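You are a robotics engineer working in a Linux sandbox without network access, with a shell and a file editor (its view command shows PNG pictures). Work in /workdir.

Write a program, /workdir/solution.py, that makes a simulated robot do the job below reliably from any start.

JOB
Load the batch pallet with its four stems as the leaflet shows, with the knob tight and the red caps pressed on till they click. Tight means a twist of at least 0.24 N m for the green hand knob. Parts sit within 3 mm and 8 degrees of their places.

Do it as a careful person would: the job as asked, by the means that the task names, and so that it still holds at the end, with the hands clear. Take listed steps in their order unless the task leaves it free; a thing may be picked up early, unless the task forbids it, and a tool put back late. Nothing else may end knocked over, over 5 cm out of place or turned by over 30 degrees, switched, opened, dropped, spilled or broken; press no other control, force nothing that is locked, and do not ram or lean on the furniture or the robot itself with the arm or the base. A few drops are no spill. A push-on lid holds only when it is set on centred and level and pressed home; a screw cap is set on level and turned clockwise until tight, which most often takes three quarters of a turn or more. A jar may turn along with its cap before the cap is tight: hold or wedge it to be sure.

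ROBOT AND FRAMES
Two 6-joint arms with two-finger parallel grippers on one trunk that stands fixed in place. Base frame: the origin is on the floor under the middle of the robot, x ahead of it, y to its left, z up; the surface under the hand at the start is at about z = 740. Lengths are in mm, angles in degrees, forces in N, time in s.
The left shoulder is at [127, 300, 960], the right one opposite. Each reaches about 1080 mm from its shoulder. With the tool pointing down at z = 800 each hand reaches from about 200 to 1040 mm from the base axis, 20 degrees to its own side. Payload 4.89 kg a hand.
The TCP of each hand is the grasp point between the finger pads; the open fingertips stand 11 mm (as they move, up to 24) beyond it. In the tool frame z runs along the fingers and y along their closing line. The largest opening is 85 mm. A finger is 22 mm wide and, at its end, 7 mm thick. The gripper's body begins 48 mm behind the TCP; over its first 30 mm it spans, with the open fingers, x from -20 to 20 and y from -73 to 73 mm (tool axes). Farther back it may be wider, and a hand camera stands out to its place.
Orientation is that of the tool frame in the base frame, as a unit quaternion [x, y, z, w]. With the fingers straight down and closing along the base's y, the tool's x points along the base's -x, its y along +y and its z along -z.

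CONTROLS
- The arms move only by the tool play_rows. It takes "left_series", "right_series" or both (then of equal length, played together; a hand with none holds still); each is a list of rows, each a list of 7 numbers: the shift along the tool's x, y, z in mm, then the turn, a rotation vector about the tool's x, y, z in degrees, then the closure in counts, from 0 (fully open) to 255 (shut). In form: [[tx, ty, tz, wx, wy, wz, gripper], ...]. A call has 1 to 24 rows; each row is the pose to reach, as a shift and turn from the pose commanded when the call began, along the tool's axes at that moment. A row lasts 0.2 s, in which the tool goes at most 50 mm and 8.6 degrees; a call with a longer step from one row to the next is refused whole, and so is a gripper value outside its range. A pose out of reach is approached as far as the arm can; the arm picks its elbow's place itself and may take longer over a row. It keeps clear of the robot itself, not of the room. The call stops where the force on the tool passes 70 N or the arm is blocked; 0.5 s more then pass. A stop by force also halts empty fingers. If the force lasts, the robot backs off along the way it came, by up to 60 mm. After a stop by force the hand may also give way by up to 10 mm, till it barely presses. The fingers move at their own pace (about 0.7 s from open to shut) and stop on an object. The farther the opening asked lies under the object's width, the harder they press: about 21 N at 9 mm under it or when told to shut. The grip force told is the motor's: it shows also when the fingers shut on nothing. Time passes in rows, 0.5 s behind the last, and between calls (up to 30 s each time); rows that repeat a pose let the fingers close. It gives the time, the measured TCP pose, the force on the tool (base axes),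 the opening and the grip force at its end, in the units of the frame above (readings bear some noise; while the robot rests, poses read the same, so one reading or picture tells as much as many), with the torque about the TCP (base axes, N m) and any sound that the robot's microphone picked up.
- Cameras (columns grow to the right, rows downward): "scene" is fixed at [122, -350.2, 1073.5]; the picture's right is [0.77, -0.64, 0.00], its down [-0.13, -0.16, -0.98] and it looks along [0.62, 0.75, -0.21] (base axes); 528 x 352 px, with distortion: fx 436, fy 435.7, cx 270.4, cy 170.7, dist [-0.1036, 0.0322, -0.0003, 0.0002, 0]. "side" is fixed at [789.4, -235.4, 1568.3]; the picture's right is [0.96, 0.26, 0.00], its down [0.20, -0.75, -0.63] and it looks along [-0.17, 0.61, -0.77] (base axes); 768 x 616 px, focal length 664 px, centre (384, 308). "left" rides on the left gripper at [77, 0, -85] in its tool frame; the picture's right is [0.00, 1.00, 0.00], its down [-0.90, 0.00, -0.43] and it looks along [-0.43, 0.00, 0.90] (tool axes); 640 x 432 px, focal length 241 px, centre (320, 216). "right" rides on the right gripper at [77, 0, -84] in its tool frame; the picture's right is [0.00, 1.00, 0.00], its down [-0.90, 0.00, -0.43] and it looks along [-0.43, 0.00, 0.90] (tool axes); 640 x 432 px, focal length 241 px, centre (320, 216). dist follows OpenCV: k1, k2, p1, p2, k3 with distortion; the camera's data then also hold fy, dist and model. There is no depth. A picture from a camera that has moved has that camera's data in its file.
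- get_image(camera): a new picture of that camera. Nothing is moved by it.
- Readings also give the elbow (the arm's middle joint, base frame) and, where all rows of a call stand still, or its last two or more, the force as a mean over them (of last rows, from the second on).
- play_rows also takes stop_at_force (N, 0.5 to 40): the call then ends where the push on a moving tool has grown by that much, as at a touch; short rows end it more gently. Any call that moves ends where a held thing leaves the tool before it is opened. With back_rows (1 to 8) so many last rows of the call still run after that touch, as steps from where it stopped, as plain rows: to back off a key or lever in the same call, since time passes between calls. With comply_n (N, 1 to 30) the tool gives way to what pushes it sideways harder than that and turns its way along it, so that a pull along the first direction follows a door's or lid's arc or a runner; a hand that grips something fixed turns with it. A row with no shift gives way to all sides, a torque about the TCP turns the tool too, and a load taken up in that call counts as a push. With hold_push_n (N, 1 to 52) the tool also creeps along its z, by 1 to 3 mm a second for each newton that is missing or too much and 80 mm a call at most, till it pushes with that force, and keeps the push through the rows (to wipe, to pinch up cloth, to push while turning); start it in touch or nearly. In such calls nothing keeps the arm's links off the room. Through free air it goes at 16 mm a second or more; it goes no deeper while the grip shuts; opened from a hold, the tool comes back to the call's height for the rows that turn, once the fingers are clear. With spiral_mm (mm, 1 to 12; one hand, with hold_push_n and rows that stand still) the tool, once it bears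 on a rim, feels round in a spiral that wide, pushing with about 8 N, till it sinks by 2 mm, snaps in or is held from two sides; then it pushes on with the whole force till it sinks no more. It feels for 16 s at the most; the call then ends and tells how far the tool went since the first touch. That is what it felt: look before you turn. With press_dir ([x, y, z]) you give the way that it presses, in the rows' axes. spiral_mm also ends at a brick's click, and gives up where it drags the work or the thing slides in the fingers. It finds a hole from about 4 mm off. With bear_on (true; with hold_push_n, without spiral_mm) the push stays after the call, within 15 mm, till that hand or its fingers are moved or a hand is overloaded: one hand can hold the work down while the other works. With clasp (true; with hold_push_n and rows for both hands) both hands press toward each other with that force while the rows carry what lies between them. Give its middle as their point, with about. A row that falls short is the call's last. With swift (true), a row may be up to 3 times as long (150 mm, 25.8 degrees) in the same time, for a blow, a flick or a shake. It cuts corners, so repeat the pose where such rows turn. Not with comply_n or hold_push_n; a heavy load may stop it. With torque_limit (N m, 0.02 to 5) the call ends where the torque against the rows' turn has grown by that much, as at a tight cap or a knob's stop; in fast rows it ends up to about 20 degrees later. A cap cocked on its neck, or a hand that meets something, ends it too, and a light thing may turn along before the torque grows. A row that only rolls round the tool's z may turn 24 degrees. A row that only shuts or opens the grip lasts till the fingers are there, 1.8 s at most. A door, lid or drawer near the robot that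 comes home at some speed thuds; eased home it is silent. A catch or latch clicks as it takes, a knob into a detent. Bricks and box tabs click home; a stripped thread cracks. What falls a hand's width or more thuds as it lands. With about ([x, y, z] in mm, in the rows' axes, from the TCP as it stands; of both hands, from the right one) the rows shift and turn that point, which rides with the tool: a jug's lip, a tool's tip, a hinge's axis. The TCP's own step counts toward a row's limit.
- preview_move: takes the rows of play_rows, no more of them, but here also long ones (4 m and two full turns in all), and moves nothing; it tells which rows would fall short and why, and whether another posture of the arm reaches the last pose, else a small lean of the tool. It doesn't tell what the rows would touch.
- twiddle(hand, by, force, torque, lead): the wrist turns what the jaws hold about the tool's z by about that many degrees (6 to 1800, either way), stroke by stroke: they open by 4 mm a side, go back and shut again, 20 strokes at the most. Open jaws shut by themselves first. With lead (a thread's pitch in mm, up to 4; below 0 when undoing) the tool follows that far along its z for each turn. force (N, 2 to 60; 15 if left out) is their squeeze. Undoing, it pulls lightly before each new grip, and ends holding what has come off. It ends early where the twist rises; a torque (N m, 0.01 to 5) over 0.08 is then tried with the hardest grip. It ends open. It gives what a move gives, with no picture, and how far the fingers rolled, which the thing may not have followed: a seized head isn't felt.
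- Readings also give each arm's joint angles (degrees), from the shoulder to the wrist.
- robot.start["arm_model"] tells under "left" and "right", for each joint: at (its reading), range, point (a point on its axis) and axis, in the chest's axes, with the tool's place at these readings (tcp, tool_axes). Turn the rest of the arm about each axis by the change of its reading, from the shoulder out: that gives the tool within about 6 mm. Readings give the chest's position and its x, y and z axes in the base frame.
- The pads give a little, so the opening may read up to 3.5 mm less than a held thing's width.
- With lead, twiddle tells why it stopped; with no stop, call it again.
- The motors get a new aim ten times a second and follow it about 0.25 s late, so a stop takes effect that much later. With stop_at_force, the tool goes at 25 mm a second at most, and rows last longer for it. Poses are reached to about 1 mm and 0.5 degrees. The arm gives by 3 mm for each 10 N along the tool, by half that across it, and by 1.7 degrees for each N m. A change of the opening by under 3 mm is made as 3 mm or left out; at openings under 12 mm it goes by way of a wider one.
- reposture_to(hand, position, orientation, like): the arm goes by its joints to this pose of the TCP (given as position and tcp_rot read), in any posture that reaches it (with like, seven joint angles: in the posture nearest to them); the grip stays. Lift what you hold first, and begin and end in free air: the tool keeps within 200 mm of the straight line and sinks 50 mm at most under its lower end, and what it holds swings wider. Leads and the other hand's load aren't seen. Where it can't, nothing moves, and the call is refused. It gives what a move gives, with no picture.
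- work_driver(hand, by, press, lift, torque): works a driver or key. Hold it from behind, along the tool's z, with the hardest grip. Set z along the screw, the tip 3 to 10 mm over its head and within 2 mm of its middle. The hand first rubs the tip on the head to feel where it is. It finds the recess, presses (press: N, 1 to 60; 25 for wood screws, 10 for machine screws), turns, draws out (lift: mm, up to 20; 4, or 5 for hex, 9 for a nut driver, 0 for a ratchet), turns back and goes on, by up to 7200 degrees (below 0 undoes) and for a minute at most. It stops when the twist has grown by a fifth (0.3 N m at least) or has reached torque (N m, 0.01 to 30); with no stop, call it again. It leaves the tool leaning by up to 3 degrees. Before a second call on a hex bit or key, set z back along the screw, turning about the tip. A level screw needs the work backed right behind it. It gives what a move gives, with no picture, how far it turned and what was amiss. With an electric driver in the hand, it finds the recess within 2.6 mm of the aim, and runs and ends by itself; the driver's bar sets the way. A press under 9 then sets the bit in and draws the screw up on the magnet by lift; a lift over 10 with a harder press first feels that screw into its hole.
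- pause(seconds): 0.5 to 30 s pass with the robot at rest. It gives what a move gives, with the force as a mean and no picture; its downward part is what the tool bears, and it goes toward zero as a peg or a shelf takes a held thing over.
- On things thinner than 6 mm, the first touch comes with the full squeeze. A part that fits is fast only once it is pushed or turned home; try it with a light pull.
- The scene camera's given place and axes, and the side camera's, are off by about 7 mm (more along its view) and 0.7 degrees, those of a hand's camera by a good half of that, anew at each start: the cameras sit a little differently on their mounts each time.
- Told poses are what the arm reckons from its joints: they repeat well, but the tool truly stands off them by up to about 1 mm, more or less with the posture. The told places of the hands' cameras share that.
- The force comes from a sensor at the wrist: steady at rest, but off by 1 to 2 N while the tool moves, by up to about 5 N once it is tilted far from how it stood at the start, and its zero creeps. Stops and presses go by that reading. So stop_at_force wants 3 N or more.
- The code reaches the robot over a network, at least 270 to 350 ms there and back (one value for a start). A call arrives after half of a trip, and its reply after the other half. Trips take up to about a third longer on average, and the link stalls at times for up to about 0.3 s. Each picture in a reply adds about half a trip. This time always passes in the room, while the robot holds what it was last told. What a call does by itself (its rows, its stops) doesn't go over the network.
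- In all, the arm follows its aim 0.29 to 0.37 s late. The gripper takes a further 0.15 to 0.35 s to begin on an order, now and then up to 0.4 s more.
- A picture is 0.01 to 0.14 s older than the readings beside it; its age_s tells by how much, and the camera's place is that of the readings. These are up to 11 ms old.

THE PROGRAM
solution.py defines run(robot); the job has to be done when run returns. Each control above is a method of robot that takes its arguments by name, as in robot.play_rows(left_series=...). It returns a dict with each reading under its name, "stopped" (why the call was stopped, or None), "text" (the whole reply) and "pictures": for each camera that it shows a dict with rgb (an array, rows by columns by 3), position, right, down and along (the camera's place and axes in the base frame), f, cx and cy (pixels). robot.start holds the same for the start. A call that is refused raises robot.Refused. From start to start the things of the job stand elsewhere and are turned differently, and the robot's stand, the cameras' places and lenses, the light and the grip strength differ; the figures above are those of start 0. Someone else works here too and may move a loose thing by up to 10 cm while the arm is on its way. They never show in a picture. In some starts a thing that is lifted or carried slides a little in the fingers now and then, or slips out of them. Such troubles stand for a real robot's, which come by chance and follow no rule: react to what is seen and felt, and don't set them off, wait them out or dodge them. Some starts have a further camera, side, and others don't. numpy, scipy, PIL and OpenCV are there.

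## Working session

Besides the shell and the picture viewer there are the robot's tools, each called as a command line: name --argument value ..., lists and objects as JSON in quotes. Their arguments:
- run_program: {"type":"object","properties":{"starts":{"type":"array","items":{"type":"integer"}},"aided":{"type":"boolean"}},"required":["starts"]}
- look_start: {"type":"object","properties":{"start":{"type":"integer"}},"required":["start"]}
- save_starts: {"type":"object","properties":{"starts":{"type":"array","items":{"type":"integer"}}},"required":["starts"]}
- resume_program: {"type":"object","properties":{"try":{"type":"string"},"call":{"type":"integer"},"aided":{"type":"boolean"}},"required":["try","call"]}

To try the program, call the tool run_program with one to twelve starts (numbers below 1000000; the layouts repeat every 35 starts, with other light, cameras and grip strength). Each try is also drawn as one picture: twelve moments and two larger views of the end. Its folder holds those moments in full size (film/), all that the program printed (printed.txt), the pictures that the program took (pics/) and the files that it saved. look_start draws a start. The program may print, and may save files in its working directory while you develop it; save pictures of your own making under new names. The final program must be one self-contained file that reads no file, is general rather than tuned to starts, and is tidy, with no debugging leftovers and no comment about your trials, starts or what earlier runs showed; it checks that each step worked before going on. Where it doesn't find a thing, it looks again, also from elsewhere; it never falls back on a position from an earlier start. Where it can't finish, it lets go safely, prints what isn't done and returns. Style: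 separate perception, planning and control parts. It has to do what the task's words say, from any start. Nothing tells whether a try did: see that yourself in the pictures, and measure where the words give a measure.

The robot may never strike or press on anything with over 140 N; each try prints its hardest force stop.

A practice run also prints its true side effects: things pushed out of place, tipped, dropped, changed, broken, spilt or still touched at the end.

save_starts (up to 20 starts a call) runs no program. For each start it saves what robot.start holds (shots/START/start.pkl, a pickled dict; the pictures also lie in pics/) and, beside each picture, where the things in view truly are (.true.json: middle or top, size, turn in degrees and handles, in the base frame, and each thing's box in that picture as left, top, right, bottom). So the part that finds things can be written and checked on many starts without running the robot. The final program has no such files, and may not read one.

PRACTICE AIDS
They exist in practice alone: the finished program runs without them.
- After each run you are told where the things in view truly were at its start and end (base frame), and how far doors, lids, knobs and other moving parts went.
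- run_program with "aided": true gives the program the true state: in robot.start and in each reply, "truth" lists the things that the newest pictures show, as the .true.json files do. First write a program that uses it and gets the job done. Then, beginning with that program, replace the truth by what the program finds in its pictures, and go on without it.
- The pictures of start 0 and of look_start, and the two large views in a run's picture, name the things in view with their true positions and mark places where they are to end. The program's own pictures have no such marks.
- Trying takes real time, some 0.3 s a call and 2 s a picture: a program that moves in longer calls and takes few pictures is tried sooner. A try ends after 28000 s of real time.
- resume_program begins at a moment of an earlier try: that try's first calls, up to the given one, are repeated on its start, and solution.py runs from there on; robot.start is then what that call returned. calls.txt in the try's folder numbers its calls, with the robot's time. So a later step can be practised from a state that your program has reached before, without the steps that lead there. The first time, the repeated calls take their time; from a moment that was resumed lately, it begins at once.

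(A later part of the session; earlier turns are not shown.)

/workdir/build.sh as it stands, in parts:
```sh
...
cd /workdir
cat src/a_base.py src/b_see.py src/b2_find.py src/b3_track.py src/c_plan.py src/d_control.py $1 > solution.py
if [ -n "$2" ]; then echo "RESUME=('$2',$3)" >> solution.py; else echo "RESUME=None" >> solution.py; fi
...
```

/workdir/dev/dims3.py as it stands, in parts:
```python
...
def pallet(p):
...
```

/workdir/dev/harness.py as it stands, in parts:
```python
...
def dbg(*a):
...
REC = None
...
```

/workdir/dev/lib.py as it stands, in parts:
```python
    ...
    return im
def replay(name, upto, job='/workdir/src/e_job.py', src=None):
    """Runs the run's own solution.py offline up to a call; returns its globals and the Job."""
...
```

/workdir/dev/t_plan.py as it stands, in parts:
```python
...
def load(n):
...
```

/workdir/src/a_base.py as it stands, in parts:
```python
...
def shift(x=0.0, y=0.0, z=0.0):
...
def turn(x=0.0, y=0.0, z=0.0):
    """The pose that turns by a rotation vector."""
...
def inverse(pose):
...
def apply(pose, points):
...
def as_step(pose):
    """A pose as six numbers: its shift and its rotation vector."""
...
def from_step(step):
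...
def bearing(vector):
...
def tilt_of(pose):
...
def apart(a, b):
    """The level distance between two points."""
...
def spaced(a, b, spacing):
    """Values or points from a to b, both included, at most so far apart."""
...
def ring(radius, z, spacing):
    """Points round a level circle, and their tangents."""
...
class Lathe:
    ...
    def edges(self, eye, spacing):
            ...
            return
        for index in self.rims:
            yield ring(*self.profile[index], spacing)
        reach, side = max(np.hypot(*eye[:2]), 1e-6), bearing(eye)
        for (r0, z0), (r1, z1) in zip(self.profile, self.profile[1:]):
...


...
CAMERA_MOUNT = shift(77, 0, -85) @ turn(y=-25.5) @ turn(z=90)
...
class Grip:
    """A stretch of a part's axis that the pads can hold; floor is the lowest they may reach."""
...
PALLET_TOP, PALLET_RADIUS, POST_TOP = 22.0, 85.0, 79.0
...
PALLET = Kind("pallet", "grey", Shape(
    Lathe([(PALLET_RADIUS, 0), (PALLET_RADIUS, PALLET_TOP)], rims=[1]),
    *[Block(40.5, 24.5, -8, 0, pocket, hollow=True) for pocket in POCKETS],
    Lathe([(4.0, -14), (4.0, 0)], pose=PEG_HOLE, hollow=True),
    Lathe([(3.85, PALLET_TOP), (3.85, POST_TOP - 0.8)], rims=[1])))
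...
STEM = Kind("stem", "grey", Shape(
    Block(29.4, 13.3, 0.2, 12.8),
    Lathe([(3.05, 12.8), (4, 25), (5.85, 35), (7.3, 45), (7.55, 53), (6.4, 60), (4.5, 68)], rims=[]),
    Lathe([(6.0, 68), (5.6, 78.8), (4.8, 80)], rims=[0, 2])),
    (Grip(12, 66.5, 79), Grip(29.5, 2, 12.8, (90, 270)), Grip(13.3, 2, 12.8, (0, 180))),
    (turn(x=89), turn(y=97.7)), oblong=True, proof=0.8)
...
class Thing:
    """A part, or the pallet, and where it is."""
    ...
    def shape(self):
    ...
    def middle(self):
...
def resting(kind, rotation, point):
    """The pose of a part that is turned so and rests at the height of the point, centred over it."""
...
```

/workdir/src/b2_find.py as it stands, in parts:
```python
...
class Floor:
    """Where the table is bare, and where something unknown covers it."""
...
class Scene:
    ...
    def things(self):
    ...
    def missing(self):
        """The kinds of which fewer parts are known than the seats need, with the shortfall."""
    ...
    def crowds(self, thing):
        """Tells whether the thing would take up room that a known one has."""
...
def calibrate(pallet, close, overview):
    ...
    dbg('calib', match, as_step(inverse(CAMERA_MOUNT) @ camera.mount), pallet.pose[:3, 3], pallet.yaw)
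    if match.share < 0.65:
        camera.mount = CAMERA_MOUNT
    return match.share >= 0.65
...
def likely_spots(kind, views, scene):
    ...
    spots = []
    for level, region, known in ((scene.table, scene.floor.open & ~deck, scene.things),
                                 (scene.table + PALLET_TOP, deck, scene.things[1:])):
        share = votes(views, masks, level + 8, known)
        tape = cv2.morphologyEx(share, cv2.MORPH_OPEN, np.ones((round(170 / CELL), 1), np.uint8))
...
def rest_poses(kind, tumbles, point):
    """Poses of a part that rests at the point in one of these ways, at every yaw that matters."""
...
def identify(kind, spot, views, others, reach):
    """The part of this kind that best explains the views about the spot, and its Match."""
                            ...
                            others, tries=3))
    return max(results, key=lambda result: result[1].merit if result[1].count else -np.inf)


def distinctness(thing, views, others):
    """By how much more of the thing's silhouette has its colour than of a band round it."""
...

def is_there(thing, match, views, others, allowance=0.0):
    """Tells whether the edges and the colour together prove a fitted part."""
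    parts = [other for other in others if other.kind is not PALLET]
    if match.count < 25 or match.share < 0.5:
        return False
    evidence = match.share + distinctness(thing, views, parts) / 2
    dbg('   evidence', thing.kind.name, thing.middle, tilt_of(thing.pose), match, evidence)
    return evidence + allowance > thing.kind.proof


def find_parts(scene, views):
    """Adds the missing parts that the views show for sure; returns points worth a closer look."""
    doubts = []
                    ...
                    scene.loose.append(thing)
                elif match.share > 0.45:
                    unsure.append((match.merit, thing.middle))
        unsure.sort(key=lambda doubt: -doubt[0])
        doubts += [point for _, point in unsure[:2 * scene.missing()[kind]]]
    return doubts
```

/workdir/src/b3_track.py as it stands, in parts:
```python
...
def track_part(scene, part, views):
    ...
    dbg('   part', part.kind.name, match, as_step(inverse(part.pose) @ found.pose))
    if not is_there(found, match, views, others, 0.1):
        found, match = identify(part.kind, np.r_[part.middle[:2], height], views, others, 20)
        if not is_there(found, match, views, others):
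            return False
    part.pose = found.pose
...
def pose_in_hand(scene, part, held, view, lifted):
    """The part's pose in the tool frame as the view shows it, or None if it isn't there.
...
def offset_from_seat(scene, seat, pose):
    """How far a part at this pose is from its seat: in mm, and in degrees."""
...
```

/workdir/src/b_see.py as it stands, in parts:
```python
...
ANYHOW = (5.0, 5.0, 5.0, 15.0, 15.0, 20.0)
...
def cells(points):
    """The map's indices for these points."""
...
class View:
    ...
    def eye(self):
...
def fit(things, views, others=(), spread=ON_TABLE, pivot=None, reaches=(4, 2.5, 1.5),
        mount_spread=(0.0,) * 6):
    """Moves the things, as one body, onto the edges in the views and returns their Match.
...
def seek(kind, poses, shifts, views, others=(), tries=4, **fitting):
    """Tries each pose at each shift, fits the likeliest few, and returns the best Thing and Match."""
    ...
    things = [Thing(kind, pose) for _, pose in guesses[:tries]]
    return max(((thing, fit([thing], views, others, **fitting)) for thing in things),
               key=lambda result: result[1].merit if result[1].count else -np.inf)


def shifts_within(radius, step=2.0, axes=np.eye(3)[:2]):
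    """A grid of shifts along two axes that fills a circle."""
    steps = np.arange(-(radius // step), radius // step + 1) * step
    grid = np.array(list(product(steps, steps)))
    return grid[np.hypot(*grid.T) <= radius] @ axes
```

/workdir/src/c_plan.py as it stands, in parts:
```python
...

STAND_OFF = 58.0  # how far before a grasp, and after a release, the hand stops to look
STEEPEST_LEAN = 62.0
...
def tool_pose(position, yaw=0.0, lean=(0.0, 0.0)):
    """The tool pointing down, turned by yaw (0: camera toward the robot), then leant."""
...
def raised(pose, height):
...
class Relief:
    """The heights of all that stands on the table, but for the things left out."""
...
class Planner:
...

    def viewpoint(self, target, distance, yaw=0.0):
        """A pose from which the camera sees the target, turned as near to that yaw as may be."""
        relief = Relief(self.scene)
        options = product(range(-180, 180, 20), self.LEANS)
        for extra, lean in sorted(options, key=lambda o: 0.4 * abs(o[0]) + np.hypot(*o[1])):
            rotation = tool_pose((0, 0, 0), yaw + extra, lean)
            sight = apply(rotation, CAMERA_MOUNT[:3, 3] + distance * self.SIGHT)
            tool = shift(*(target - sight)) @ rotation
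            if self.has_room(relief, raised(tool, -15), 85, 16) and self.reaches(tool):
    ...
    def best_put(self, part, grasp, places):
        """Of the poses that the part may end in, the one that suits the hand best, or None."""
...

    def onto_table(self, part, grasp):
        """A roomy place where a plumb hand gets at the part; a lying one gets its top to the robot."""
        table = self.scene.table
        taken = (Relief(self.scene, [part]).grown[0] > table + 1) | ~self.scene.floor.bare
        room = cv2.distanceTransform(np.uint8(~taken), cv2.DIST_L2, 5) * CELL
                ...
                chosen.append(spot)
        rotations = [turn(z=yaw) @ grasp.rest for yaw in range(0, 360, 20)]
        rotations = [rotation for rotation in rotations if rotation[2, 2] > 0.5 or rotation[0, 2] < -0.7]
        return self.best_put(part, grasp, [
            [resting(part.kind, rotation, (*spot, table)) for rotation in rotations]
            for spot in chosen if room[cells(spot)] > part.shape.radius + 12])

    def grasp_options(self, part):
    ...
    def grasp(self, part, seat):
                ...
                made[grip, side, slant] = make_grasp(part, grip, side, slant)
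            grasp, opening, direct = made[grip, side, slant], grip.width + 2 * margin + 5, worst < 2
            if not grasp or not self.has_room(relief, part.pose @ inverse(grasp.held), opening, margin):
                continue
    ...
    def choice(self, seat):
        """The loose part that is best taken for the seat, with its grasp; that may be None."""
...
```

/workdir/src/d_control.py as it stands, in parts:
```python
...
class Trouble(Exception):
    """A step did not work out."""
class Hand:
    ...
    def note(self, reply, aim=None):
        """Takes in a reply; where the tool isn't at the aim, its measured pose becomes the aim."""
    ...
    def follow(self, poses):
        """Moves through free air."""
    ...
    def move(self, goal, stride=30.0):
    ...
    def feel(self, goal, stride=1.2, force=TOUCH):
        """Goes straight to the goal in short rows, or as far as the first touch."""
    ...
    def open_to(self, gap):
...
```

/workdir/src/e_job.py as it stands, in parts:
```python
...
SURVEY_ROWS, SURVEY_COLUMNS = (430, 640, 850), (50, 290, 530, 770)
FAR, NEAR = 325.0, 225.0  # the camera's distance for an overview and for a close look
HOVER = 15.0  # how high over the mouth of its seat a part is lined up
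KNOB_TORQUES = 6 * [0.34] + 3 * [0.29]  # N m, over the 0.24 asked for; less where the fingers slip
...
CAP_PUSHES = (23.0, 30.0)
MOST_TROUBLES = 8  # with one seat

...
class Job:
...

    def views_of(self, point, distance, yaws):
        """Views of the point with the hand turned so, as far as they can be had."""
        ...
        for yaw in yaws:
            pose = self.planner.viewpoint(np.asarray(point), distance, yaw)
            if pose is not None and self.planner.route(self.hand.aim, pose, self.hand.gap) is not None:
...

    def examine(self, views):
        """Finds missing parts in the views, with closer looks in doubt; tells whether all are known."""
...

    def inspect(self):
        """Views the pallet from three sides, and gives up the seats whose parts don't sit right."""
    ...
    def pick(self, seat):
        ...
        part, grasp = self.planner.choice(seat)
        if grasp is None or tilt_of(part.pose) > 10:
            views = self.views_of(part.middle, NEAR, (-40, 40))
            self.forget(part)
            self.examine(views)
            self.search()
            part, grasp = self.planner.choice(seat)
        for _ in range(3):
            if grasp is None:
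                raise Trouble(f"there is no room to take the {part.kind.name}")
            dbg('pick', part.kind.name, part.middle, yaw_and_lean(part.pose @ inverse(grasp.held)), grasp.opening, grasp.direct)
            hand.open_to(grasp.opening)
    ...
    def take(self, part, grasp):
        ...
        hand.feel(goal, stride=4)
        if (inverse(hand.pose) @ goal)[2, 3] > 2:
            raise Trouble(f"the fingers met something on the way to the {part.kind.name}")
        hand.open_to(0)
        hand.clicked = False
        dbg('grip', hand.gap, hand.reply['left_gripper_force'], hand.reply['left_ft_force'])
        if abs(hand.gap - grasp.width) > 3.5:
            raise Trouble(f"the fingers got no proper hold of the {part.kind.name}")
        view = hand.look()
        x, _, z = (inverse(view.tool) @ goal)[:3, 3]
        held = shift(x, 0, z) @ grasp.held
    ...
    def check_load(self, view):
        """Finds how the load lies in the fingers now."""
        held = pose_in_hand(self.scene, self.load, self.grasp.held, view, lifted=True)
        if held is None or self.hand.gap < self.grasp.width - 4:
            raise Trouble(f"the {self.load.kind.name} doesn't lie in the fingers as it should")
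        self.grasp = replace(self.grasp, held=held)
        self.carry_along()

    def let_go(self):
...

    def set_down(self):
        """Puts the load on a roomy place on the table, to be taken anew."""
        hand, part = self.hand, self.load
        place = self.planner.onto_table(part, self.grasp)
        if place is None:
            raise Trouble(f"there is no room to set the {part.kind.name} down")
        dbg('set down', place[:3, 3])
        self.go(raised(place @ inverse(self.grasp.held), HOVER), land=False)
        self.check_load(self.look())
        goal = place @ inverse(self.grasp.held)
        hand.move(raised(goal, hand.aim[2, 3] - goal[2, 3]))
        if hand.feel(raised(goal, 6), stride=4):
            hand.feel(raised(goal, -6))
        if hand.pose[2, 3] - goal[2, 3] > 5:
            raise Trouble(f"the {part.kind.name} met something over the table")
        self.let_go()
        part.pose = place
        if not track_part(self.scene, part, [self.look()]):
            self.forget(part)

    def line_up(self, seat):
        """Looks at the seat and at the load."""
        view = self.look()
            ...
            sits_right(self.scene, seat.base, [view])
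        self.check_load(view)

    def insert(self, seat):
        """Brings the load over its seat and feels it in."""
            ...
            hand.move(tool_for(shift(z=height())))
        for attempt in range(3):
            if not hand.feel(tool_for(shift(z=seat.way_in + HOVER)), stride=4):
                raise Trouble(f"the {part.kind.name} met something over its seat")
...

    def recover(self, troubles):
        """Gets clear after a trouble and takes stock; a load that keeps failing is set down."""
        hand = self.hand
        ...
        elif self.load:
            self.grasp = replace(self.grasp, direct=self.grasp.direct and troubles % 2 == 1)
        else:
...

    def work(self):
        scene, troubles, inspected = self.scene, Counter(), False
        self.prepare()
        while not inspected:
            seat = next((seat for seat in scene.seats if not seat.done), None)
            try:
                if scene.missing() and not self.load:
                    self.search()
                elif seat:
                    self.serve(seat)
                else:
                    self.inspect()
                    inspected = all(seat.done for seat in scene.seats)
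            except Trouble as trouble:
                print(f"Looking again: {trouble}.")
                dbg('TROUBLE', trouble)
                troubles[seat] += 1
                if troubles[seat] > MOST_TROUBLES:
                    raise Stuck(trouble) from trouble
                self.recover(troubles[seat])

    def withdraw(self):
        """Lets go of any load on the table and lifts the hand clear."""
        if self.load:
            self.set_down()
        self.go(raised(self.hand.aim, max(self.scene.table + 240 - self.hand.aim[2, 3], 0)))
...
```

```bash
cd /workdir; cp -r src dev/src_022; python3 - <<'E'
import re
def sub(f,a,b,cnt=1):
    s=open(f).read(); assert s.count(a)>=1,(f,a); open(f,'w').write(s.replace(a,b,cnt))
A='src/a_base.py'
sub(A,'''        for index in self.rims:
            yield ring(*self.profile[index], spacing)
''','''        for index, (radius, z) in enumerate(self.profile):
            if index in self.rims or (index == len(self.profile) - 1 and eye[2] < z):
                yield ring(radius, z, spacing)
''')
sub(A,'''(Grip(12, 66.5, 79), Grip(29.5, 2, 12.8, (90, 270)), Grip(13.3, 2, 12.8, (0, 180))),''',
'''(Grip(12, 66.5, 79), Grip(29.5, 2, 12.8, (90, 270)), Grip(13.3, 2, 12.8, (0, 180)),
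     Grip(15, 43, 56)),''')
B='src/b_see.py'
sub(B,'''def shifts_within(radius, step=2.0, axes=np.eye(3)[:2]):
    """A grid of shifts along two axes that fills a circle."""
    steps = np.arange(-(radius // step), radius // step + 1) * step
    grid = np.array(list(product(steps, steps)))
    return grid[np.hypot(*grid.T) <= radius] @ axes
''','''def shifts_within(radius, step=2.0, axes=np.eye(3)[:2]):
    """A grid of shifts along the axes that fills a circle or a ball."""
    steps = np.arange(-(radius // step), radius // step + 1) * step
    grid = np.array(list(product(steps, repeat=len(axes))))
    return grid[np.linalg.norm(grid, axis=1) <= radius] @ axes
''')
sub(B,'''    return max(((thing, fit([thing], views, others, **fitting)) for thing in things),
               key=lambda result: result[1].merit if result[1].count else -np.inf)
''','''    return best_of((thing, fit([thing], views, others, **fitting)) for thing in things)


def best_of(results):
    """Of several fitted things, each with its Match, the one that explains most."""
    return max(results, key=lambda result: result[1].merit if result[1].count else -np.inf)
''')
F='src/b2_find.py'
sub(F,'''    return max(results, key=lambda result: result[1].merit if result[1].count else -np.inf)
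''','''    return best_of(results)


def any_poses(kind, point):
    """Poses with the part's middle at the point, turned every way in steps that suit its size."""
    step = np.degrees(6.0 / kind.shape.radius)
    rolls = np.arange(0, 180, 45 if kind is STEM else 15) if kind.oblong else [0]
    return [shift(*point) @ turn(z=yaw) @ turn(y=tilt) @ turn(z=roll) @ shift(*-kind.shape.middle)
            for tilt in spaced(0, 180, step)
            for yaw in spaced(0, 360, step / max(np.sin(np.radians(tilt)), 0.01))[1:] for roll in rolls]


def identify_closely(kind, point, views, scene):
    """Like identify, but from close views and for a part that may also lean or lie on others."""
    others = scene.things
    on_deck = apart(point, scene.pallet.middle) < PALLET_RADIUS
    spot, reach = np.r_[point[:2], scene.table + PALLET_TOP * on_deck], 6 + 0.4 * kind.shape.radius
    found, match = best_of(seek(kind, rest_poses(kind, [tumble], spot), shifts_within(reach), views,
                                others, tries=10) for tumble in (np.eye(4), *kind.tumbles))
    freed = Thing(kind, found.pose)
    fit([freed], views, others, ANYHOW)
    skin = kind.shape.skin
    settled = np.linalg.norm(apply(freed.pose, skin) - apply(found.pose, skin), axis=1).max() < 2.5
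    dbg('   rests', kind.name, found.middle, tilt_of(found.pose), match, settled)
    if settled and match.share > 0.68:
        return found, match
    leaning = seek(kind, any_poses(kind, point), shifts_within(reach, reach / 7, np.eye(3)), views,
                   tries=20, spread=ANYHOW)[0]
    better = fit([leaning], views, others, ANYHOW)
    dbg('   leans', kind.name, leaning.middle, tilt_of(leaning.pose), better)
    return (leaning, better) if better.share > match.share + 0.06 else (found, match)
''')
sub(F,'''    for level, region, known in ((scene.table, scene.floor.open & ~deck, scene.things),
                                 (scene.table + PALLET_TOP, deck, scene.things[1:])):
''','''    alike = [thing for thing in scene.things[1:] if thing.kind.colour == kind.colour]
    for level, region, known in ((scene.table, scene.floor.open & ~deck, scene.things),
                                 (scene.table + PALLET_TOP, deck, alike),
                                 (scene.table + 2 * PALLET_TOP, deck, alike)):
''')
sub(F,'''    """Adds the missing parts that the views show for sure; returns points worth a closer look."""''',
'''    """Adds the missing parts that the views show for sure; returns kinds and points in doubt."""''')
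sub(F,'''                elif match.share > 0.45:
                    unsure.append((match.merit, thing.middle))
        unsure.sort(key=lambda doubt: -doubt[0])
        doubts += [point for _, point in unsure[:2 * scene.missing()[kind]]]
''','''                else:
                    unsure.append((evidence(thing, match, near, scene.things), thing.middle))
        unsure.sort(key=lambda doubt: -doubt[0])
        doubts += [(kind, point) for _, point in unsure[:1 + 2 * scene.missing()[kind]]]
''')
sub(F,'''def is_there(thing, match, views, others, allowance=0.0):
    """Tells whether the edges and the colour together prove a fitted part."""
    parts = [other for other in others if other.kind is not PALLET]
    if match.count < 25 or match.share < 0.5:
        return False
    evidence = match.share + distinctness(thing, views, parts) / 2
    dbg('   evidence', thing.kind.name, thing.middle, tilt_of(thing.pose), match, evidence)
    return evidence + allowance > thing.kind.proof
''','''def evidence(thing, match, views, others):
    """How strongly the edges and the colour together speak for a fitted part."""
    alike = [other for other in others[1:] if other.kind.colour == thing.kind.colour]
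    return match.share + distinctness(thing, views, alike) / 2


def is_there(thing, match, views, others, allowance=0.0):
    if match.count < 25 or match.share < 0.5:
        return False
    dbg('   evidence', thing.kind.name, thing.middle, tilt_of(thing.pose), match, evidence(thing, match, views, others))
    return evidence(thing, match, views, others) + allowance > thing.kind.proof
''')
T='src/b3_track.py'
sub(T,'''    if not is_there(found, match, views, others, 0.1):
        found, match = identify(''','''    if not is_there(found, match, views, others, 0.1):
        if tilt_of(part.pose) > 10:
            return False
        found, match = identify(''')
sub(T,"    if match.share < 0.65:\n        poses","    if lifted and match.share < 0.65:\n        poses")
P='src/c_plan.py'
sub(P,'''    def viewpoint(self, target, distance, yaw=0.0):
        """A pose from which the camera sees the target, turned as near to that yaw as may be."""
        relief = Relief(self.scene)
        options = product(range(-180, 180, 20), self.LEANS)
        for extra, lean in sorted(options, key=lambda o: 0.4 * abs(o[0]) + np.hypot(*o[1])):
            rotation = tool_pose((0, 0, 0), yaw + extra, lean)
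            sight = apply(rotation, CAMERA_MOUNT[:3, 3] + distance * self.SIGHT)
''','''    def viewpoint(self, target, distance, yaw, slant):
        """A pose from which the camera sees the target, as near to the distance and turn as may be."""
        relief = Relief(self.scene)
        options = product(range(-180, 180, 20), self.LEANS, range(0, int(FAR - distance) + 1, 35))
        for extra, lean, back in sorted(options, key=lambda o: 0.4 * abs(o[0]) + np.hypot(*o[1]) + 0.2 * o[2]):
            rotation = tool_pose((0, 0, 0), yaw + extra, lean) @ turn(y=-slant)
            sight = apply(rotation, CAMERA_MOUNT[:3, 3] + (distance + back) * self.SIGHT)
''')
sub(P,'''STAND_OFF = 58.0''','''FAR, NEAR, CLOSE = 325.0, 225.0, 160.0  # the camera's distances from what it views
STAND_OFF = 58.0''')
sub(P,'''    def onto_table(self, part, grasp):
        """A roomy place where a plumb hand gets at the part; a lying one gets its top to the robot."""
        table = self.scene.table
''','''    def clearings(self, part):
        """Points on the table, near the part, with room for it and within a plumb hand's reach."""
        table = self.scene.table
''')
sub(P,'''        rotations = [turn(z=yaw) @ grasp.rest for yaw in range(0, 360, 20)]
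        rotations = [rotation for rotation in rotations if rotation[2, 2] > 0.5 or rotation[0, 2] < -0.7]
        return self.best_put(part, grasp, [
            [resting(part.kind, rotation, (*spot, table)) for rotation in rotations]
            for spot in chosen if room[cells(spot)] > part.shape.radius + 12])
''','''        return [(*spot, table) for spot in chosen if room[cells(spot)] > part.shape.radius + 12]

    def onto_table(self, part, grasp):
        """Where the grasp can put the part down; a lying one gets its top toward the robot."""
        rotations = [turn(z=yaw) @ grasp.rest for yaw in range(0, 360, 20)]
        rotations = [rotation for rotation in rotations if rotation[2, 2] > 0.5 or rotation[0, 2] < -0.7]
        return self.best_put(part, grasp, [[resting(part.kind, rotation, spot) for rotation in rotations]
                                           for spot in self.clearings(part)])

    def anyhow_onto_table(self, part, grasp):
        """Where a plumb hand can put the part down just as it hangs."""
        places = [[resting(part.kind, tool_pose((0, 0, 0), yaw) @ grasp.held, spot)
                   for yaw in range(0, 360, 30)] for spot in self.clearings(part)]
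        return self.best_put(part, grasp, [[raised(place, lift) for place in group]
                                           for lift in (0, 4, 12) for group in places])
''')
sub(P,'''            grasp, opening, direct = made[grip, side, slant], grip.width + 2 * margin + 5, worst < 2
''','''            grasp, opening = made[grip, side, slant], grip.width + 2 * margin + 5
            direct = worst < 2 and tilt_of(part.pose) < 10
''')
J='src/e_job.py'
sub(J,"FAR, NEAR = 325.0, 225.0  # the camera's distance for an overview and for a close look\n","")
sub(J,"MOST_TROUBLES = 8  # with one seat","MOST_STEPS = 24  # for one seat")
sub(J,"def views_of(self, point, distance, yaws):","def views_of(self, point, distance, yaws, slant=0.0):")
sub(J,"viewpoint(np.asarray(point), distance, yaw)","viewpoint(np.asarray(point), distance, yaw, slant)")
s=open(J).read()
a=s.index("    def examine(self"); b=s.index("    def inspect(self")
s=s[:a]+'''    def study(self, kind, point):
        """Views the point closely from all round, and adds a part that is there, however it lies."""
        scene = self.scene
        views = self.views_of(point, CLOSE, (-135, -45, 45, 135), slant=20)
        if views:
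            part, match = identify_closely(kind, point, views, scene)
            if is_there(part, match, views, scene.things) and not scene.crowds(part):
                scene.loose.append(part)

    def examine(self, views, fallen):
        """Finds missing parts in the views; those in doubt, or that may have fallen, are studied."""
        scene, known = self.scene, list(self.scene.loose)
        doubts = find_parts(scene, views)
        for part in [part for part in scene.loose if part not in known]:
            if fallen or tilt_of(part.pose) > 10:
                scene.loose.remove(part)
                self.study(part.kind, part.middle)
        for kind, point in doubts:
            if scene.missing()[kind]:
                self.study(kind, point)

    def search(self, overview=()):
        """Looks for the missing parts: near where they were last seen, then all over."""
        scene = self.scene
        while self.clues and scene.missing():
            x, y, _ = self.clues.pop()
            self.examine(self.views_of((x, y, scene.table), FAR, (-60, 0, 60)), fallen=True)
        for yaw in (0, 90, -90):
            if scene.missing():
                views = overview if overview and not yaw else self.survey(yaw)
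                scene.floor = Floor(views, scene.table, scene.things)
                self.examine(views, fallen=not overview)
                scene.floor = Floor(views, scene.table, scene.things)
        self.clues = []
        dbg('loose', [(t.kind.name, t.middle.round().tolist(), round(tilt_of(t.pose))) for t in scene.loose][-2:])
        if scene.missing():
            raise Stuck("not found: " + ", ".join(kind.name for kind in scene.missing()))
        for seat, part in product(scene.seats, list(scene.loose)):
            if (part.kind is seat.kind and not seat.part and (not seat.base or seat.base.part)
                    and part is not self.load and offset_from_seat(scene, seat, part.pose)[0] < 2.5):
                self.enter(seat, part)

'''+s[b:]
open(J,'w').write(s)
sub(J,'''        if grasp is None or tilt_of(part.pose) > 10:
            views = self.views_of(part.middle, NEAR, (-40, 40))
            self.forget(part)
            self.examine(views)
            self.search()
            part, grasp = self.planner.choice(seat)
        for _ in range(3):
            if grasp is None:
                raise''','''        for _ in range(3):
            if grasp is None:
                self.forget(part)
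                raise''')
sub(J,'''        if abs(hand.gap - grasp.width) > 3.5:
            raise Trouble(f"the fingers got no proper hold of the {part.kind.name}")
''','''        if abs(hand.gap - grasp.width) > 3.5:
            self.forget(part)
            raise Trouble(f"the fingers got no proper hold of the {part.kind.name}")
''')
sub(J,'''        if (inverse(hand.pose) @ goal)[2, 3] > 2:
''','''        if (inverse(hand.pose) @ goal)[2, 3] > 2:
            self.forget(part)
''')
s=open(J).read()
a=s.index("    def set_down(self"); b=s.index("    def line_up(self")
s=s[:a]+'''    def set_down(self):
        """Puts the load on a roomy place on the table, to be taken anew."""
        hand, part, planner = self.hand, self.load, self.planner
        place = planner.onto_table(part, self.grasp)
        place = planner.anyhow_onto_table(part, self.grasp) if place is None else place
        if place is None:
            raise Trouble(f"there is no room to set the {part.kind.name} down")
        dbg('set down', place[:3, 3], tilt_of(place))
        self.go(raised(place @ inverse(self.grasp.held), HOVER), land=False)
        self.check_load(self.look())
        goal = place @ inverse(self.grasp.held)
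        hand.move(raised(goal, hand.aim[2, 3] - goal[2, 3]))
        if hand.feel(raised(goal, 6), stride=4):
            hand.feel(raised(goal, -12))
        dbg('down at', hand.pose[2, 3] - goal[2, 3])
        self.carry_along()
        self.let_go()
        self.go(raised(hand.aim, 30))
        self.forget(part)
        self.study(part.kind, part.middle)

'''+s[b:]
open(J,'w').write(s)
sub(J,'''        """Finds how the load lies in the fingers now."""
        held = pose_in_hand(self.scene, self.load, self.grasp.held, view, lifted=True)
        if held is None or self.hand.gap < self.grasp.width - 4:
            raise Trouble(f"the {self.load.kind.name} doesn't lie in the fingers as it should")
        self.grasp = replace(self.grasp, held=held)
        self.carry_along()
''','''        """Finds how the load lies in the fingers now, and tells whether that could be seen."""
        if self.hand.gap < self.grasp.width - 4:
            raise Trouble(f"the {self.load.kind.name} is no longer in the fingers")
        held = pose_in_hand(self.scene, self.load, self.grasp.held, view, lifted=True)
        if held is not None:
            self.grasp = replace(self.grasp, held=held)
            self.carry_along()
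        return held is not None
''')
sub(J,'''        self.check_load(view)

''','''        if not self.check_load(view):
            raise Trouble(f"the {self.load.kind.name} doesn't lie in the fingers as it should")

''')
sub(J,"for attempt in range(3):\n            if not hand.feel","for attempt in range(2):\n            if not hand.feel")
sub(J,'''    def recover(self, troubles):
        """Gets clear after a trouble and takes stock; a load that keeps failing is set down."""''','''    def recover(self):
        """Gets clear after a trouble and takes stock; a load is then set down and taken anew."""''')
sub(J,"direct=self.grasp.direct and troubles % 2 == 1)","direct=False)")
s=open(J).read()
a=s.index("    def work(self"); b=s.index("    def withdraw(self")
s=s[:a]+'''    def work(self):
        scene, steps, inspected, troubled = self.scene, Counter(), False, False
        self.prepare()
        while not inspected:
            seat = next((seat for seat in scene.seats if not seat.done), None)
            steps[seat] += 1
            if steps[seat] > MOST_STEPS:
                raise Stuck("a step keeps failing")
            try:
                if troubled:
                    troubled = False
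                    self.recover()
                elif scene.missing() and not self.load:
                    self.search()
                elif seat:
                    self.serve(seat)
                else:
                    self.inspect()
                    inspected = all(seat.done for seat in scene.seats)
            except Trouble as trouble:
                print(f"Looking again: {trouble}.")
                dbg('TROUBLE', trouble)
                troubled = True

'''+s[b:]
open(J,'w').write(s)
E
cat > dev/inject.py <<'E'


# ---- dev: let go of loads on purpose, to practise the recovery
_go, _take, _study = Job.go, Job.take, Job.study
def take(self, part, grasp):
    _take(self, part, grasp)
    if not hasattr(self, 'rng'):
        self.rng = np.random.default_rng(int(abs(self.robot.start['pictures']['left']['f']) * 1000 + self.robot.start['pictures']['left']['rgb'].sum()) + SEED); self.dropped = set()
    self.doomed = part.kind.name in DROP and grasp.direct and part in self.scene.loose and self.drops_left(part) and self.rng.random() < DROP[part.kind.name]
def drops_left(self, part):
    seat = next(s for s in self.scene.seats if not s.done)
    self.seat_now = seat
    return seat not in self.dropped
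def go(self, goal, land=True):
    if not (self.load and self.doomed):
        return _go(self, goal, land)
    self.doomed = False; self.dropped.add(self.seat_now)
    self.carry_along()
    route = self.planner.route(self.hand.aim, goal, self.hand.gap, self.load)[:-1]
    n = int(np.clip(self.rng.uniform(*WHEN) * len(route), 1, len(route) - 1))
    hand = self.hand
    stations = []
    for last, pose in zip([hand.aim] + route, route[:n + 3]):
        step = as_step(inverse(last) @ pose)
        count = int(max(np.linalg.norm(step[:3]) / 44, np.linalg.norm(step[3:]) / 8.2)) + 1
        stations += [last @ from_step(step * k / count) for k in range(1, count + 1)]
    if len(stations) > 20:
        hand.follow(stations[:-20]); stations = stations[-20:]
    opened = float(round(255 * (1 - (hand.gap + 8) / 85)))
    rows = [[*as_step(inverse(hand.aim) @ p).tolist(), 255.0 if i < len(stations) - 3 else opened] for i, p in enumerate(stations)]
    hand.note(self.robot.play_rows(left_series=rows))
    hand.open_to(0)
    dbg('DROP', self.load.kind.name, n, len(route), hand.pose[:3, 3], 'from pallet', apart(hand.pose[:3, 3], self.scene.pallet.middle), hand.gap)
    raise Trouble("the part slipped out of the fingers")
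def study(self, kind, point):
    n, t0 = len(self.scene.loose), __import__('time').process_time()
    _study(self, kind, point)
    T = [t for e in REC.log[-8:] if not isinstance(e[2], tuple) for t in (e[2].get('truth') or {}).get('things', [])] if isinstance(REC.log[-1][2].get('truth'), dict) else [t for e in REC.log[-8:] if not isinstance(e[2], tuple) for t in (e[2].get('truth') or [])]
    got = self.scene.loose[-1] if len(self.scene.loose) > n else None
    at = got.middle if got else point
    t = min(T, key=lambda t: np.linalg.norm(np.array(t['centre']) - at), default=None)
    dbg('STUDY', kind.name, np.array(point), *(('got', got.middle, tilt_of(got.pose), bearing(got.pose[:3, 2])) if got else ('none',)), 'truth', t and (t['name'][-12:], *t['centre'], t.get('tilt'), t.get('yaw')), __import__('time').process_time() - t0)
Job.go, Job.take, Job.study, Job.drops_left = go, take, study, drops_left
E
cat > dev/mk.sh <<'E'
#!/bin/bash
# mk.sh 'settings' [resume_try call] : the job with injected drops
cd /workdir; (cat src/e_job.py; echo "$1"; cat dev/inject.py) > dev/j_drop.py; ./build.sh dev/j_drop.py $2 $3
E
chmod +x dev/mk.sh; dev/mk.sh "SEED=0; WHEN=(0.1,0.6); DROP=dict(nest=.3,stem=.5,disc=.5,washer=.7,knob=.8,cap=.7,peg=1)"
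```

```text
(no output)
```

run_program --starts '[17,18,19,21]' --aided true

```text
start 17: the program ran to its end; ended at 1696 s after 538 calls; force stops 0; side effects: none; picture: runs/023_start17/film.png
truly, at the start (base frame, mm): round batch pallet middle [655.0, 404.0, 780.0], turned -97.0 degrees; blue stem nest middle [665.0, 619.0, 751.0], turned 120.0 degrees; blasted stem middle [720.0, 78.0, 780.0], turned 158.0 degrees; blue stem nest middle [585.0, 586.0, 751.0], turned -90.0 degrees; blasted stem middle [523.0, 376.0, 780.0], turned 144.0 degrees; blue stem nest middle [601.0, 704.0, 751.0], turned 174.0 degrees; blasted stem middle [559.0, 117.0, 780.0], turned 31.0 degrees; blue stem nest middle [727.0, 676.0, 751.0], turned 141.0 degrees; blasted stem middle [597.0, 192.0, 780.0], turned -145.0 degrees; black clamp disc middle [843.0, 771.0, 750.0], turned -143.0 degrees; thick brass washer middle [548.0, 653.0, 744.0], turned -105.0 degrees; yellow batch peg middle [608.0, 254.0, 758.0], turned -48.0 degrees; red masking cap middle [770.0, 127.0, 748.0], turned -143.0 degrees; red masking cap middle [388.0, 64.0, 748.0], turned 40.0 degrees; red masking cap middle [567.0, 249.0, 748.0], turned -86.0 degrees; red masking cap middle [406.0, 319.0, 748.0], turned 153.0 degrees
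truly, at the end (base frame, mm): round batch pallet middle [655.0, 404.0, 780.0], turned -97.0 degrees; blue stem nest middle [709.0, 398.0, 765.0], turned 173.0 degrees; blasted stem middle [661.0, 459.0, 806.0], turned 83.0 degrees; blue stem nest middle [649.0, 350.0, 765.0], turned -97.0 degrees; blasted stem middle [649.0, 350.0, 806.0], turned -96.0 degrees; blue stem nest middle [601.0, 410.0, 765.0], turned 173.0 degrees; blasted stem middle [709.0, 398.0, 806.0], turned -8.0 degrees; blue stem nest middle [661.0, 459.0, 765.0], turned -97.0 degrees; blasted stem middle [620.0, 315.0, 752.0], turned 84.0 degrees; black clamp disc middle [843.0, 771.0, 750.0], turned -143.0 degrees; thick brass washer middle [548.0, 653.0, 744.0], turned -105.0 degrees; yellow batch peg middle [608.0, 254.0, 758.0], turned -48.0 degrees; red masking cap middle [770.0, 127.0, 748.0], turned -143.0 degrees; red masking cap middle [388.0, 64.0, 748.0], turned 40.0 degrees; red masking cap middle [567.0, 249.0, 748.0], turned -86.0 degrees; red masking cap middle [406.0, 319.0, 748.0], turned 153.0 degrees
Looking again: the part slipped out of the fingers.
Looking again: the part slipped out of the fingers.
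Looking again: the part slipped out of the fingers.
Looking again: the part slipped out of the fingers.
Looking again: the part slipped out of the fingers.
Looking again: there is no room to take the stem.
Looking again: there is no room to take the stem.
Looking again: there is no room to take the stem.
Looking again: there is no room to take the stem.
Looking again: there is no room to take the stem.
Looking again: there is no room to take the stem.
Looking again: there is no room to take the stem.
Looking again: there is no room to take the stem.
Stopped: a step keeps failing.
Not done: 1 x stem, 1 x disc, 1 x washer, 1 x knob, 4 x cap, 1 x peg

start 18: the program ran to its end; ended at 2775 s after 1138 calls; force stops 0; side effects: none; picture: runs/023_start18/film.png
truly, at the start (base frame, mm): round batch pallet middle [530.0, 414.0, 780.0], turned -175.0 degrees; blue stem nest middle [539.0, 269.0, 751.0], turned 12.0 degrees; blasted stem middle [617.0, 135.0, 780.0], turned 22.0 degrees; blue stem nest middle [707.0, 639.0, 751.0], turned -50.0 degrees; blasted stem middle [776.0, 380.0, 780.0], turned -93.0 degrees; blue stem nest middle [555.0, 758.0, 751.0], turned 96.0 degrees; blasted stem middle [563.0, 158.0, 780.0], turned 103.0 degrees; blue stem nest middle [636.0, 690.0, 751.0], turned 74.0 degrees; blasted stem middle [681.0, 311.0, 780.0], turned -125.0 degrees; black clamp disc middle [695.0, 416.0, 750.0], turned -81.0 degrees; thick brass washer middle [729.0, 532.0, 744.0], turned 81.0 degrees; yellow batch peg middle [723.0, 23.0, 758.0], turned -128.0 degrees; red masking cap middle [776.0, 72.0, 748.0], turned -52.0 degrees; red masking cap middle [603.0, 282.0, 748.0], turned -29.0 degrees; red masking cap middle [843.0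, 112.0, 748.0], turned 51.0 degrees; red masking cap middle [484.0, 213.0, 748.0], turned -56.0 degrees
truly, at the end (base frame, mm): round batch pallet middle [530.0, 414.0, 780.0], turned -175.0 degrees; blue stem nest middle [525.0, 469.0, 765.0], turned -85.0 degrees; blasted stem middle [525.0, 468.0, 806.0], turned -86.0 degrees; blue stem nest middle [475.0, 409.0, 765.0], turned 5.0 degrees; blasted stem middle [534.0, 359.0, 806.0], turned -85.0 degrees; blue stem nest middle [585.0, 418.0, 765.0], turned 5.0 degrees; blasted stem middle [585.0, 418.0, 806.0], turned -174.0 degrees; blue stem nest middle [534.0, 359.0, 765.0], turned 95.0 degrees; blasted stem middle [475.0, 409.0, 806.0], turned -174.0 degrees; black clamp disc middle [530.0, 413.0, 788.0], turned -53.0 degrees; thick brass washer middle [530.0, 414.0, 802.0], turned 104.0 degrees; yellow batch peg middle [478.0, 457.0, 766.0], turned 34.0 degrees; red masking cap middle [525.0, 468.0, 842.0], turned -35.0 degrees; red masking cap middle [475.0, 409.0, 842.0], turned -10.0 degrees; red masking cap middle [534.0, 359.0, 842.0], turned 90.0 degrees; red masking cap middle [585.0, 418.0, 842.0], turned -24.0 degrees
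Looking again: the part slipped out of the fingers.
Looking again: the part slipped out of the fingers.
Looking again: the part slipped out of the fingers.
Looking again: the part slipped out of the fingers.
Looking again: the part slipped out of the fingers.
Looking again: the part slipped out of the fingers.
Looking again: the part slipped out of the fingers.
Looking again: the part slipped out of the fingers.
Looking again: the part slipped out of the fingers.
Looking again: the part slipped out of the fingers.
Looking again: the part slipped out of the fingers.
Looking again: the part slipped out of the fingers.
The pallet is loaded.

start 19: the program ran to its end; ended at 2419 s after 974 calls; force stops 0; side effects: none; picture: runs/023_start19/film.png
truly, at the start (base frame, mm): round batch pallet middle [777.0, 393.0, 780.0], turned -79.0 degrees; blue stem nest middle [618.0, 522.0, 751.0], turned 88.0 degrees; blasted stem middle [697.0, 106.0, 780.0], turned -101.0 degrees; blue stem nest middle [611.0, 349.0, 751.0], turned 117.0 degrees; blasted stem middle [624.0, 284.0, 780.0], turned 54.0 degrees; blue stem nest middle [836.0, 699.0, 751.0], turned -23.0 degrees; blasted stem middle [531.0, 111.0, 780.0], turned 106.0 degrees; blue stem nest middle [560.0, 704.0, 751.0], turned 39.0 degrees; blasted stem middle [650.0, 203.0, 780.0], turned 142.0 degrees; black clamp disc middle [765.0, 560.0, 750.0], turned -98.0 degrees; thick brass washer middle [669.0, 627.0, 744.0], turned -161.0 degrees; yellow batch peg middle [738.0, 249.0, 758.0], turned 102.0 degrees; red masking cap middle [826.0, 105.0, 748.0], turned -3.0 degrees; red masking cap middle [551.0, 42.0, 748.0], turned -98.0 degrees; red masking cap middle [674.0, 8.0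, 748.0], turned 150.0 degrees; red masking cap middle [677.0, 253.0, 748.0], turned -130.0 degrees
truly, at the end (base frame, mm): round batch pallet middle [777.0, 393.0, 780.0], turned -79.0 degrees; blue stem nest middle [787.0, 339.0, 765.0], turned -79.0 degrees; blasted stem middle [723.0, 382.0, 806.0], turned 11.0 degrees; blue stem nest middle [723.0, 382.0, 765.0], turned -169.0 degrees; blasted stem middle [767.0, 446.0, 806.0], turned -79.0 degrees; blue stem nest middle [832.0, 403.0, 765.0], turned 11.0 degrees; blasted stem middle [831.0, 403.0, 806.0], turned -169.0 degrees; blue stem nest middle [767.0, 447.0, 765.0], turned -79.0 degrees; blasted stem middle [787.0, 338.0, 806.0], turned 102.0 degrees; black clamp disc middle [778.0, 393.0, 789.0], turned -138.0 degrees; thick brass washer middle [777.0, 393.0, 803.0], turned 160.0 degrees; yellow batch peg middle [739.0, 337.0, 766.0], turned 71.0 degrees; red masking cap middle [787.0, 339.0, 843.0], turned 27.0 degrees; red masking cap middle [767.0, 446.0, 842.0], turned -95.0 degrees; red masking cap middle [831.0, 403.0, 842.0], turned 175.0 degrees; red masking cap middle [724.0, 382.0, 842.0], turned -171.0 degrees
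Looking again: the part slipped out of the fingers.
Looking again: the part slipped out of the fingers.
Looking again: the part slipped out of the fingers.
Looking again: the part slipped out of the fingers.
Looking again: the stem didn't go into its seat.
Looking again: the part slipped out of the fingers.
Looking again: the part slipped out of the fingers.
Looking again: the part slipped out of the fingers.
Looking again: the part slipped out of the fingers.
Looking again: the part slipped out of the fingers.
Looking again: the part slipped out of the fingers.
The pallet is loaded.

start 21: the program ran to its end; ended at 1166 s after 454 calls; force stops 0; side effects: none; picture: runs/023_start21/film.png
truly, at the start (base frame, mm): round batch pallet middle [685.0, 391.0, 780.0], turned -78.0 degrees; blue stem nest middle [675.0, 619.0, 751.0], turned -88.0 degrees; blasted stem middle [533.0, 160.0, 780.0], turned 4.0 degrees; blue stem nest middle [442.0, 649.0, 751.0], turned -82.0 degrees; blasted stem middle [454.0, 286.0, 780.0], turned 114.0 degrees; blue stem nest middle [687.0, 540.0, 751.0], turned 149.0 degrees; blasted stem middle [421.0, 31.0, 780.0], turned 103.0 degrees; blue stem nest middle [471.0, 547.0, 751.0], turned -105.0 degrees; blasted stem middle [618.0, 178.0, 780.0], turned 106.0 degrees; black clamp disc middle [471.0, 379.0, 750.0], turned -99.0 degrees; thick brass washer middle [742.0, 576.0, 744.0], turned 64.0 degrees; yellow batch peg middle [559.0, 237.0, 758.0], turned 168.0 degrees; red masking cap middle [571.0, 41.0, 748.0], turned 128.0 degrees; red masking cap middle [657.0, -9.0, 748.0], turned -118.0 degrees; red masking cap middle [508.0, 260.0, 748.0], turned 61.0 degrees; red masking cap middle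 [408.0, 167.0, 748.0], turned 82.0 degrees
truly, at the end (base frame, mm): round batch pallet middle [685.0, 391.0, 780.0], turned -78.0 degrees; blue stem nest middle [739.0, 402.0, 765.0], turned -167.0 degrees; blasted stem middle [674.0, 445.0, 806.0], turned 102.0 degrees; blue stem nest middle [632.0, 379.0, 765.0], turned -168.0 degrees; blasted stem middle [696.0, 337.0, 806.0], turned 102.0 degrees; blue stem nest middle [697.0, 337.0, 765.0], turned 102.0 degrees; blasted stem middle [739.0, 402.0, 806.0], turned -167.0 degrees; blue stem nest middle [674.0, 445.0, 765.0], turned 102.0 degrees; blasted stem middle [620.0, 309.0, 747.0], turned 41.0 degrees; black clamp disc middle [471.0, 379.0, 750.0], turned -99.0 degrees; thick brass washer middle [742.0, 576.0, 744.0], turned 64.0 degrees; yellow batch peg middle [534.0, 222.0, 749.0], turned 125.0 degrees; red masking cap middle [571.0, 41.0, 748.0], turned 128.0 degrees; red masking cap middle [657.0, -9.0, 748.0], turned -118.0 degrees; red masking cap middle [508.0, 260.0, 748.0], turned 61.0 degrees; red masking cap middle [408.0, 167.0, 748.0], turned 82.0 degrees
Looking again: the part slipped out of the fingers.
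Looking again: the part slipped out of the fingers.
Looking again: there is no room to take the stem.
Looking again: there is no room to take the stem.
Looking again: there is no room to take the stem.
Looking again: there is no room to take the stem.
Looking again: there is no room to take the stem.
Looking again: there is no room to take the stem.
Looking again: there is no room to take the stem.
Looking again: there is no room to take the stem.
Stopped: a step keeps failing.
Not done: 1 x stem, 1 x disc, 1 x washer, 1 x knob, 4 x cap, 1 x peg
```

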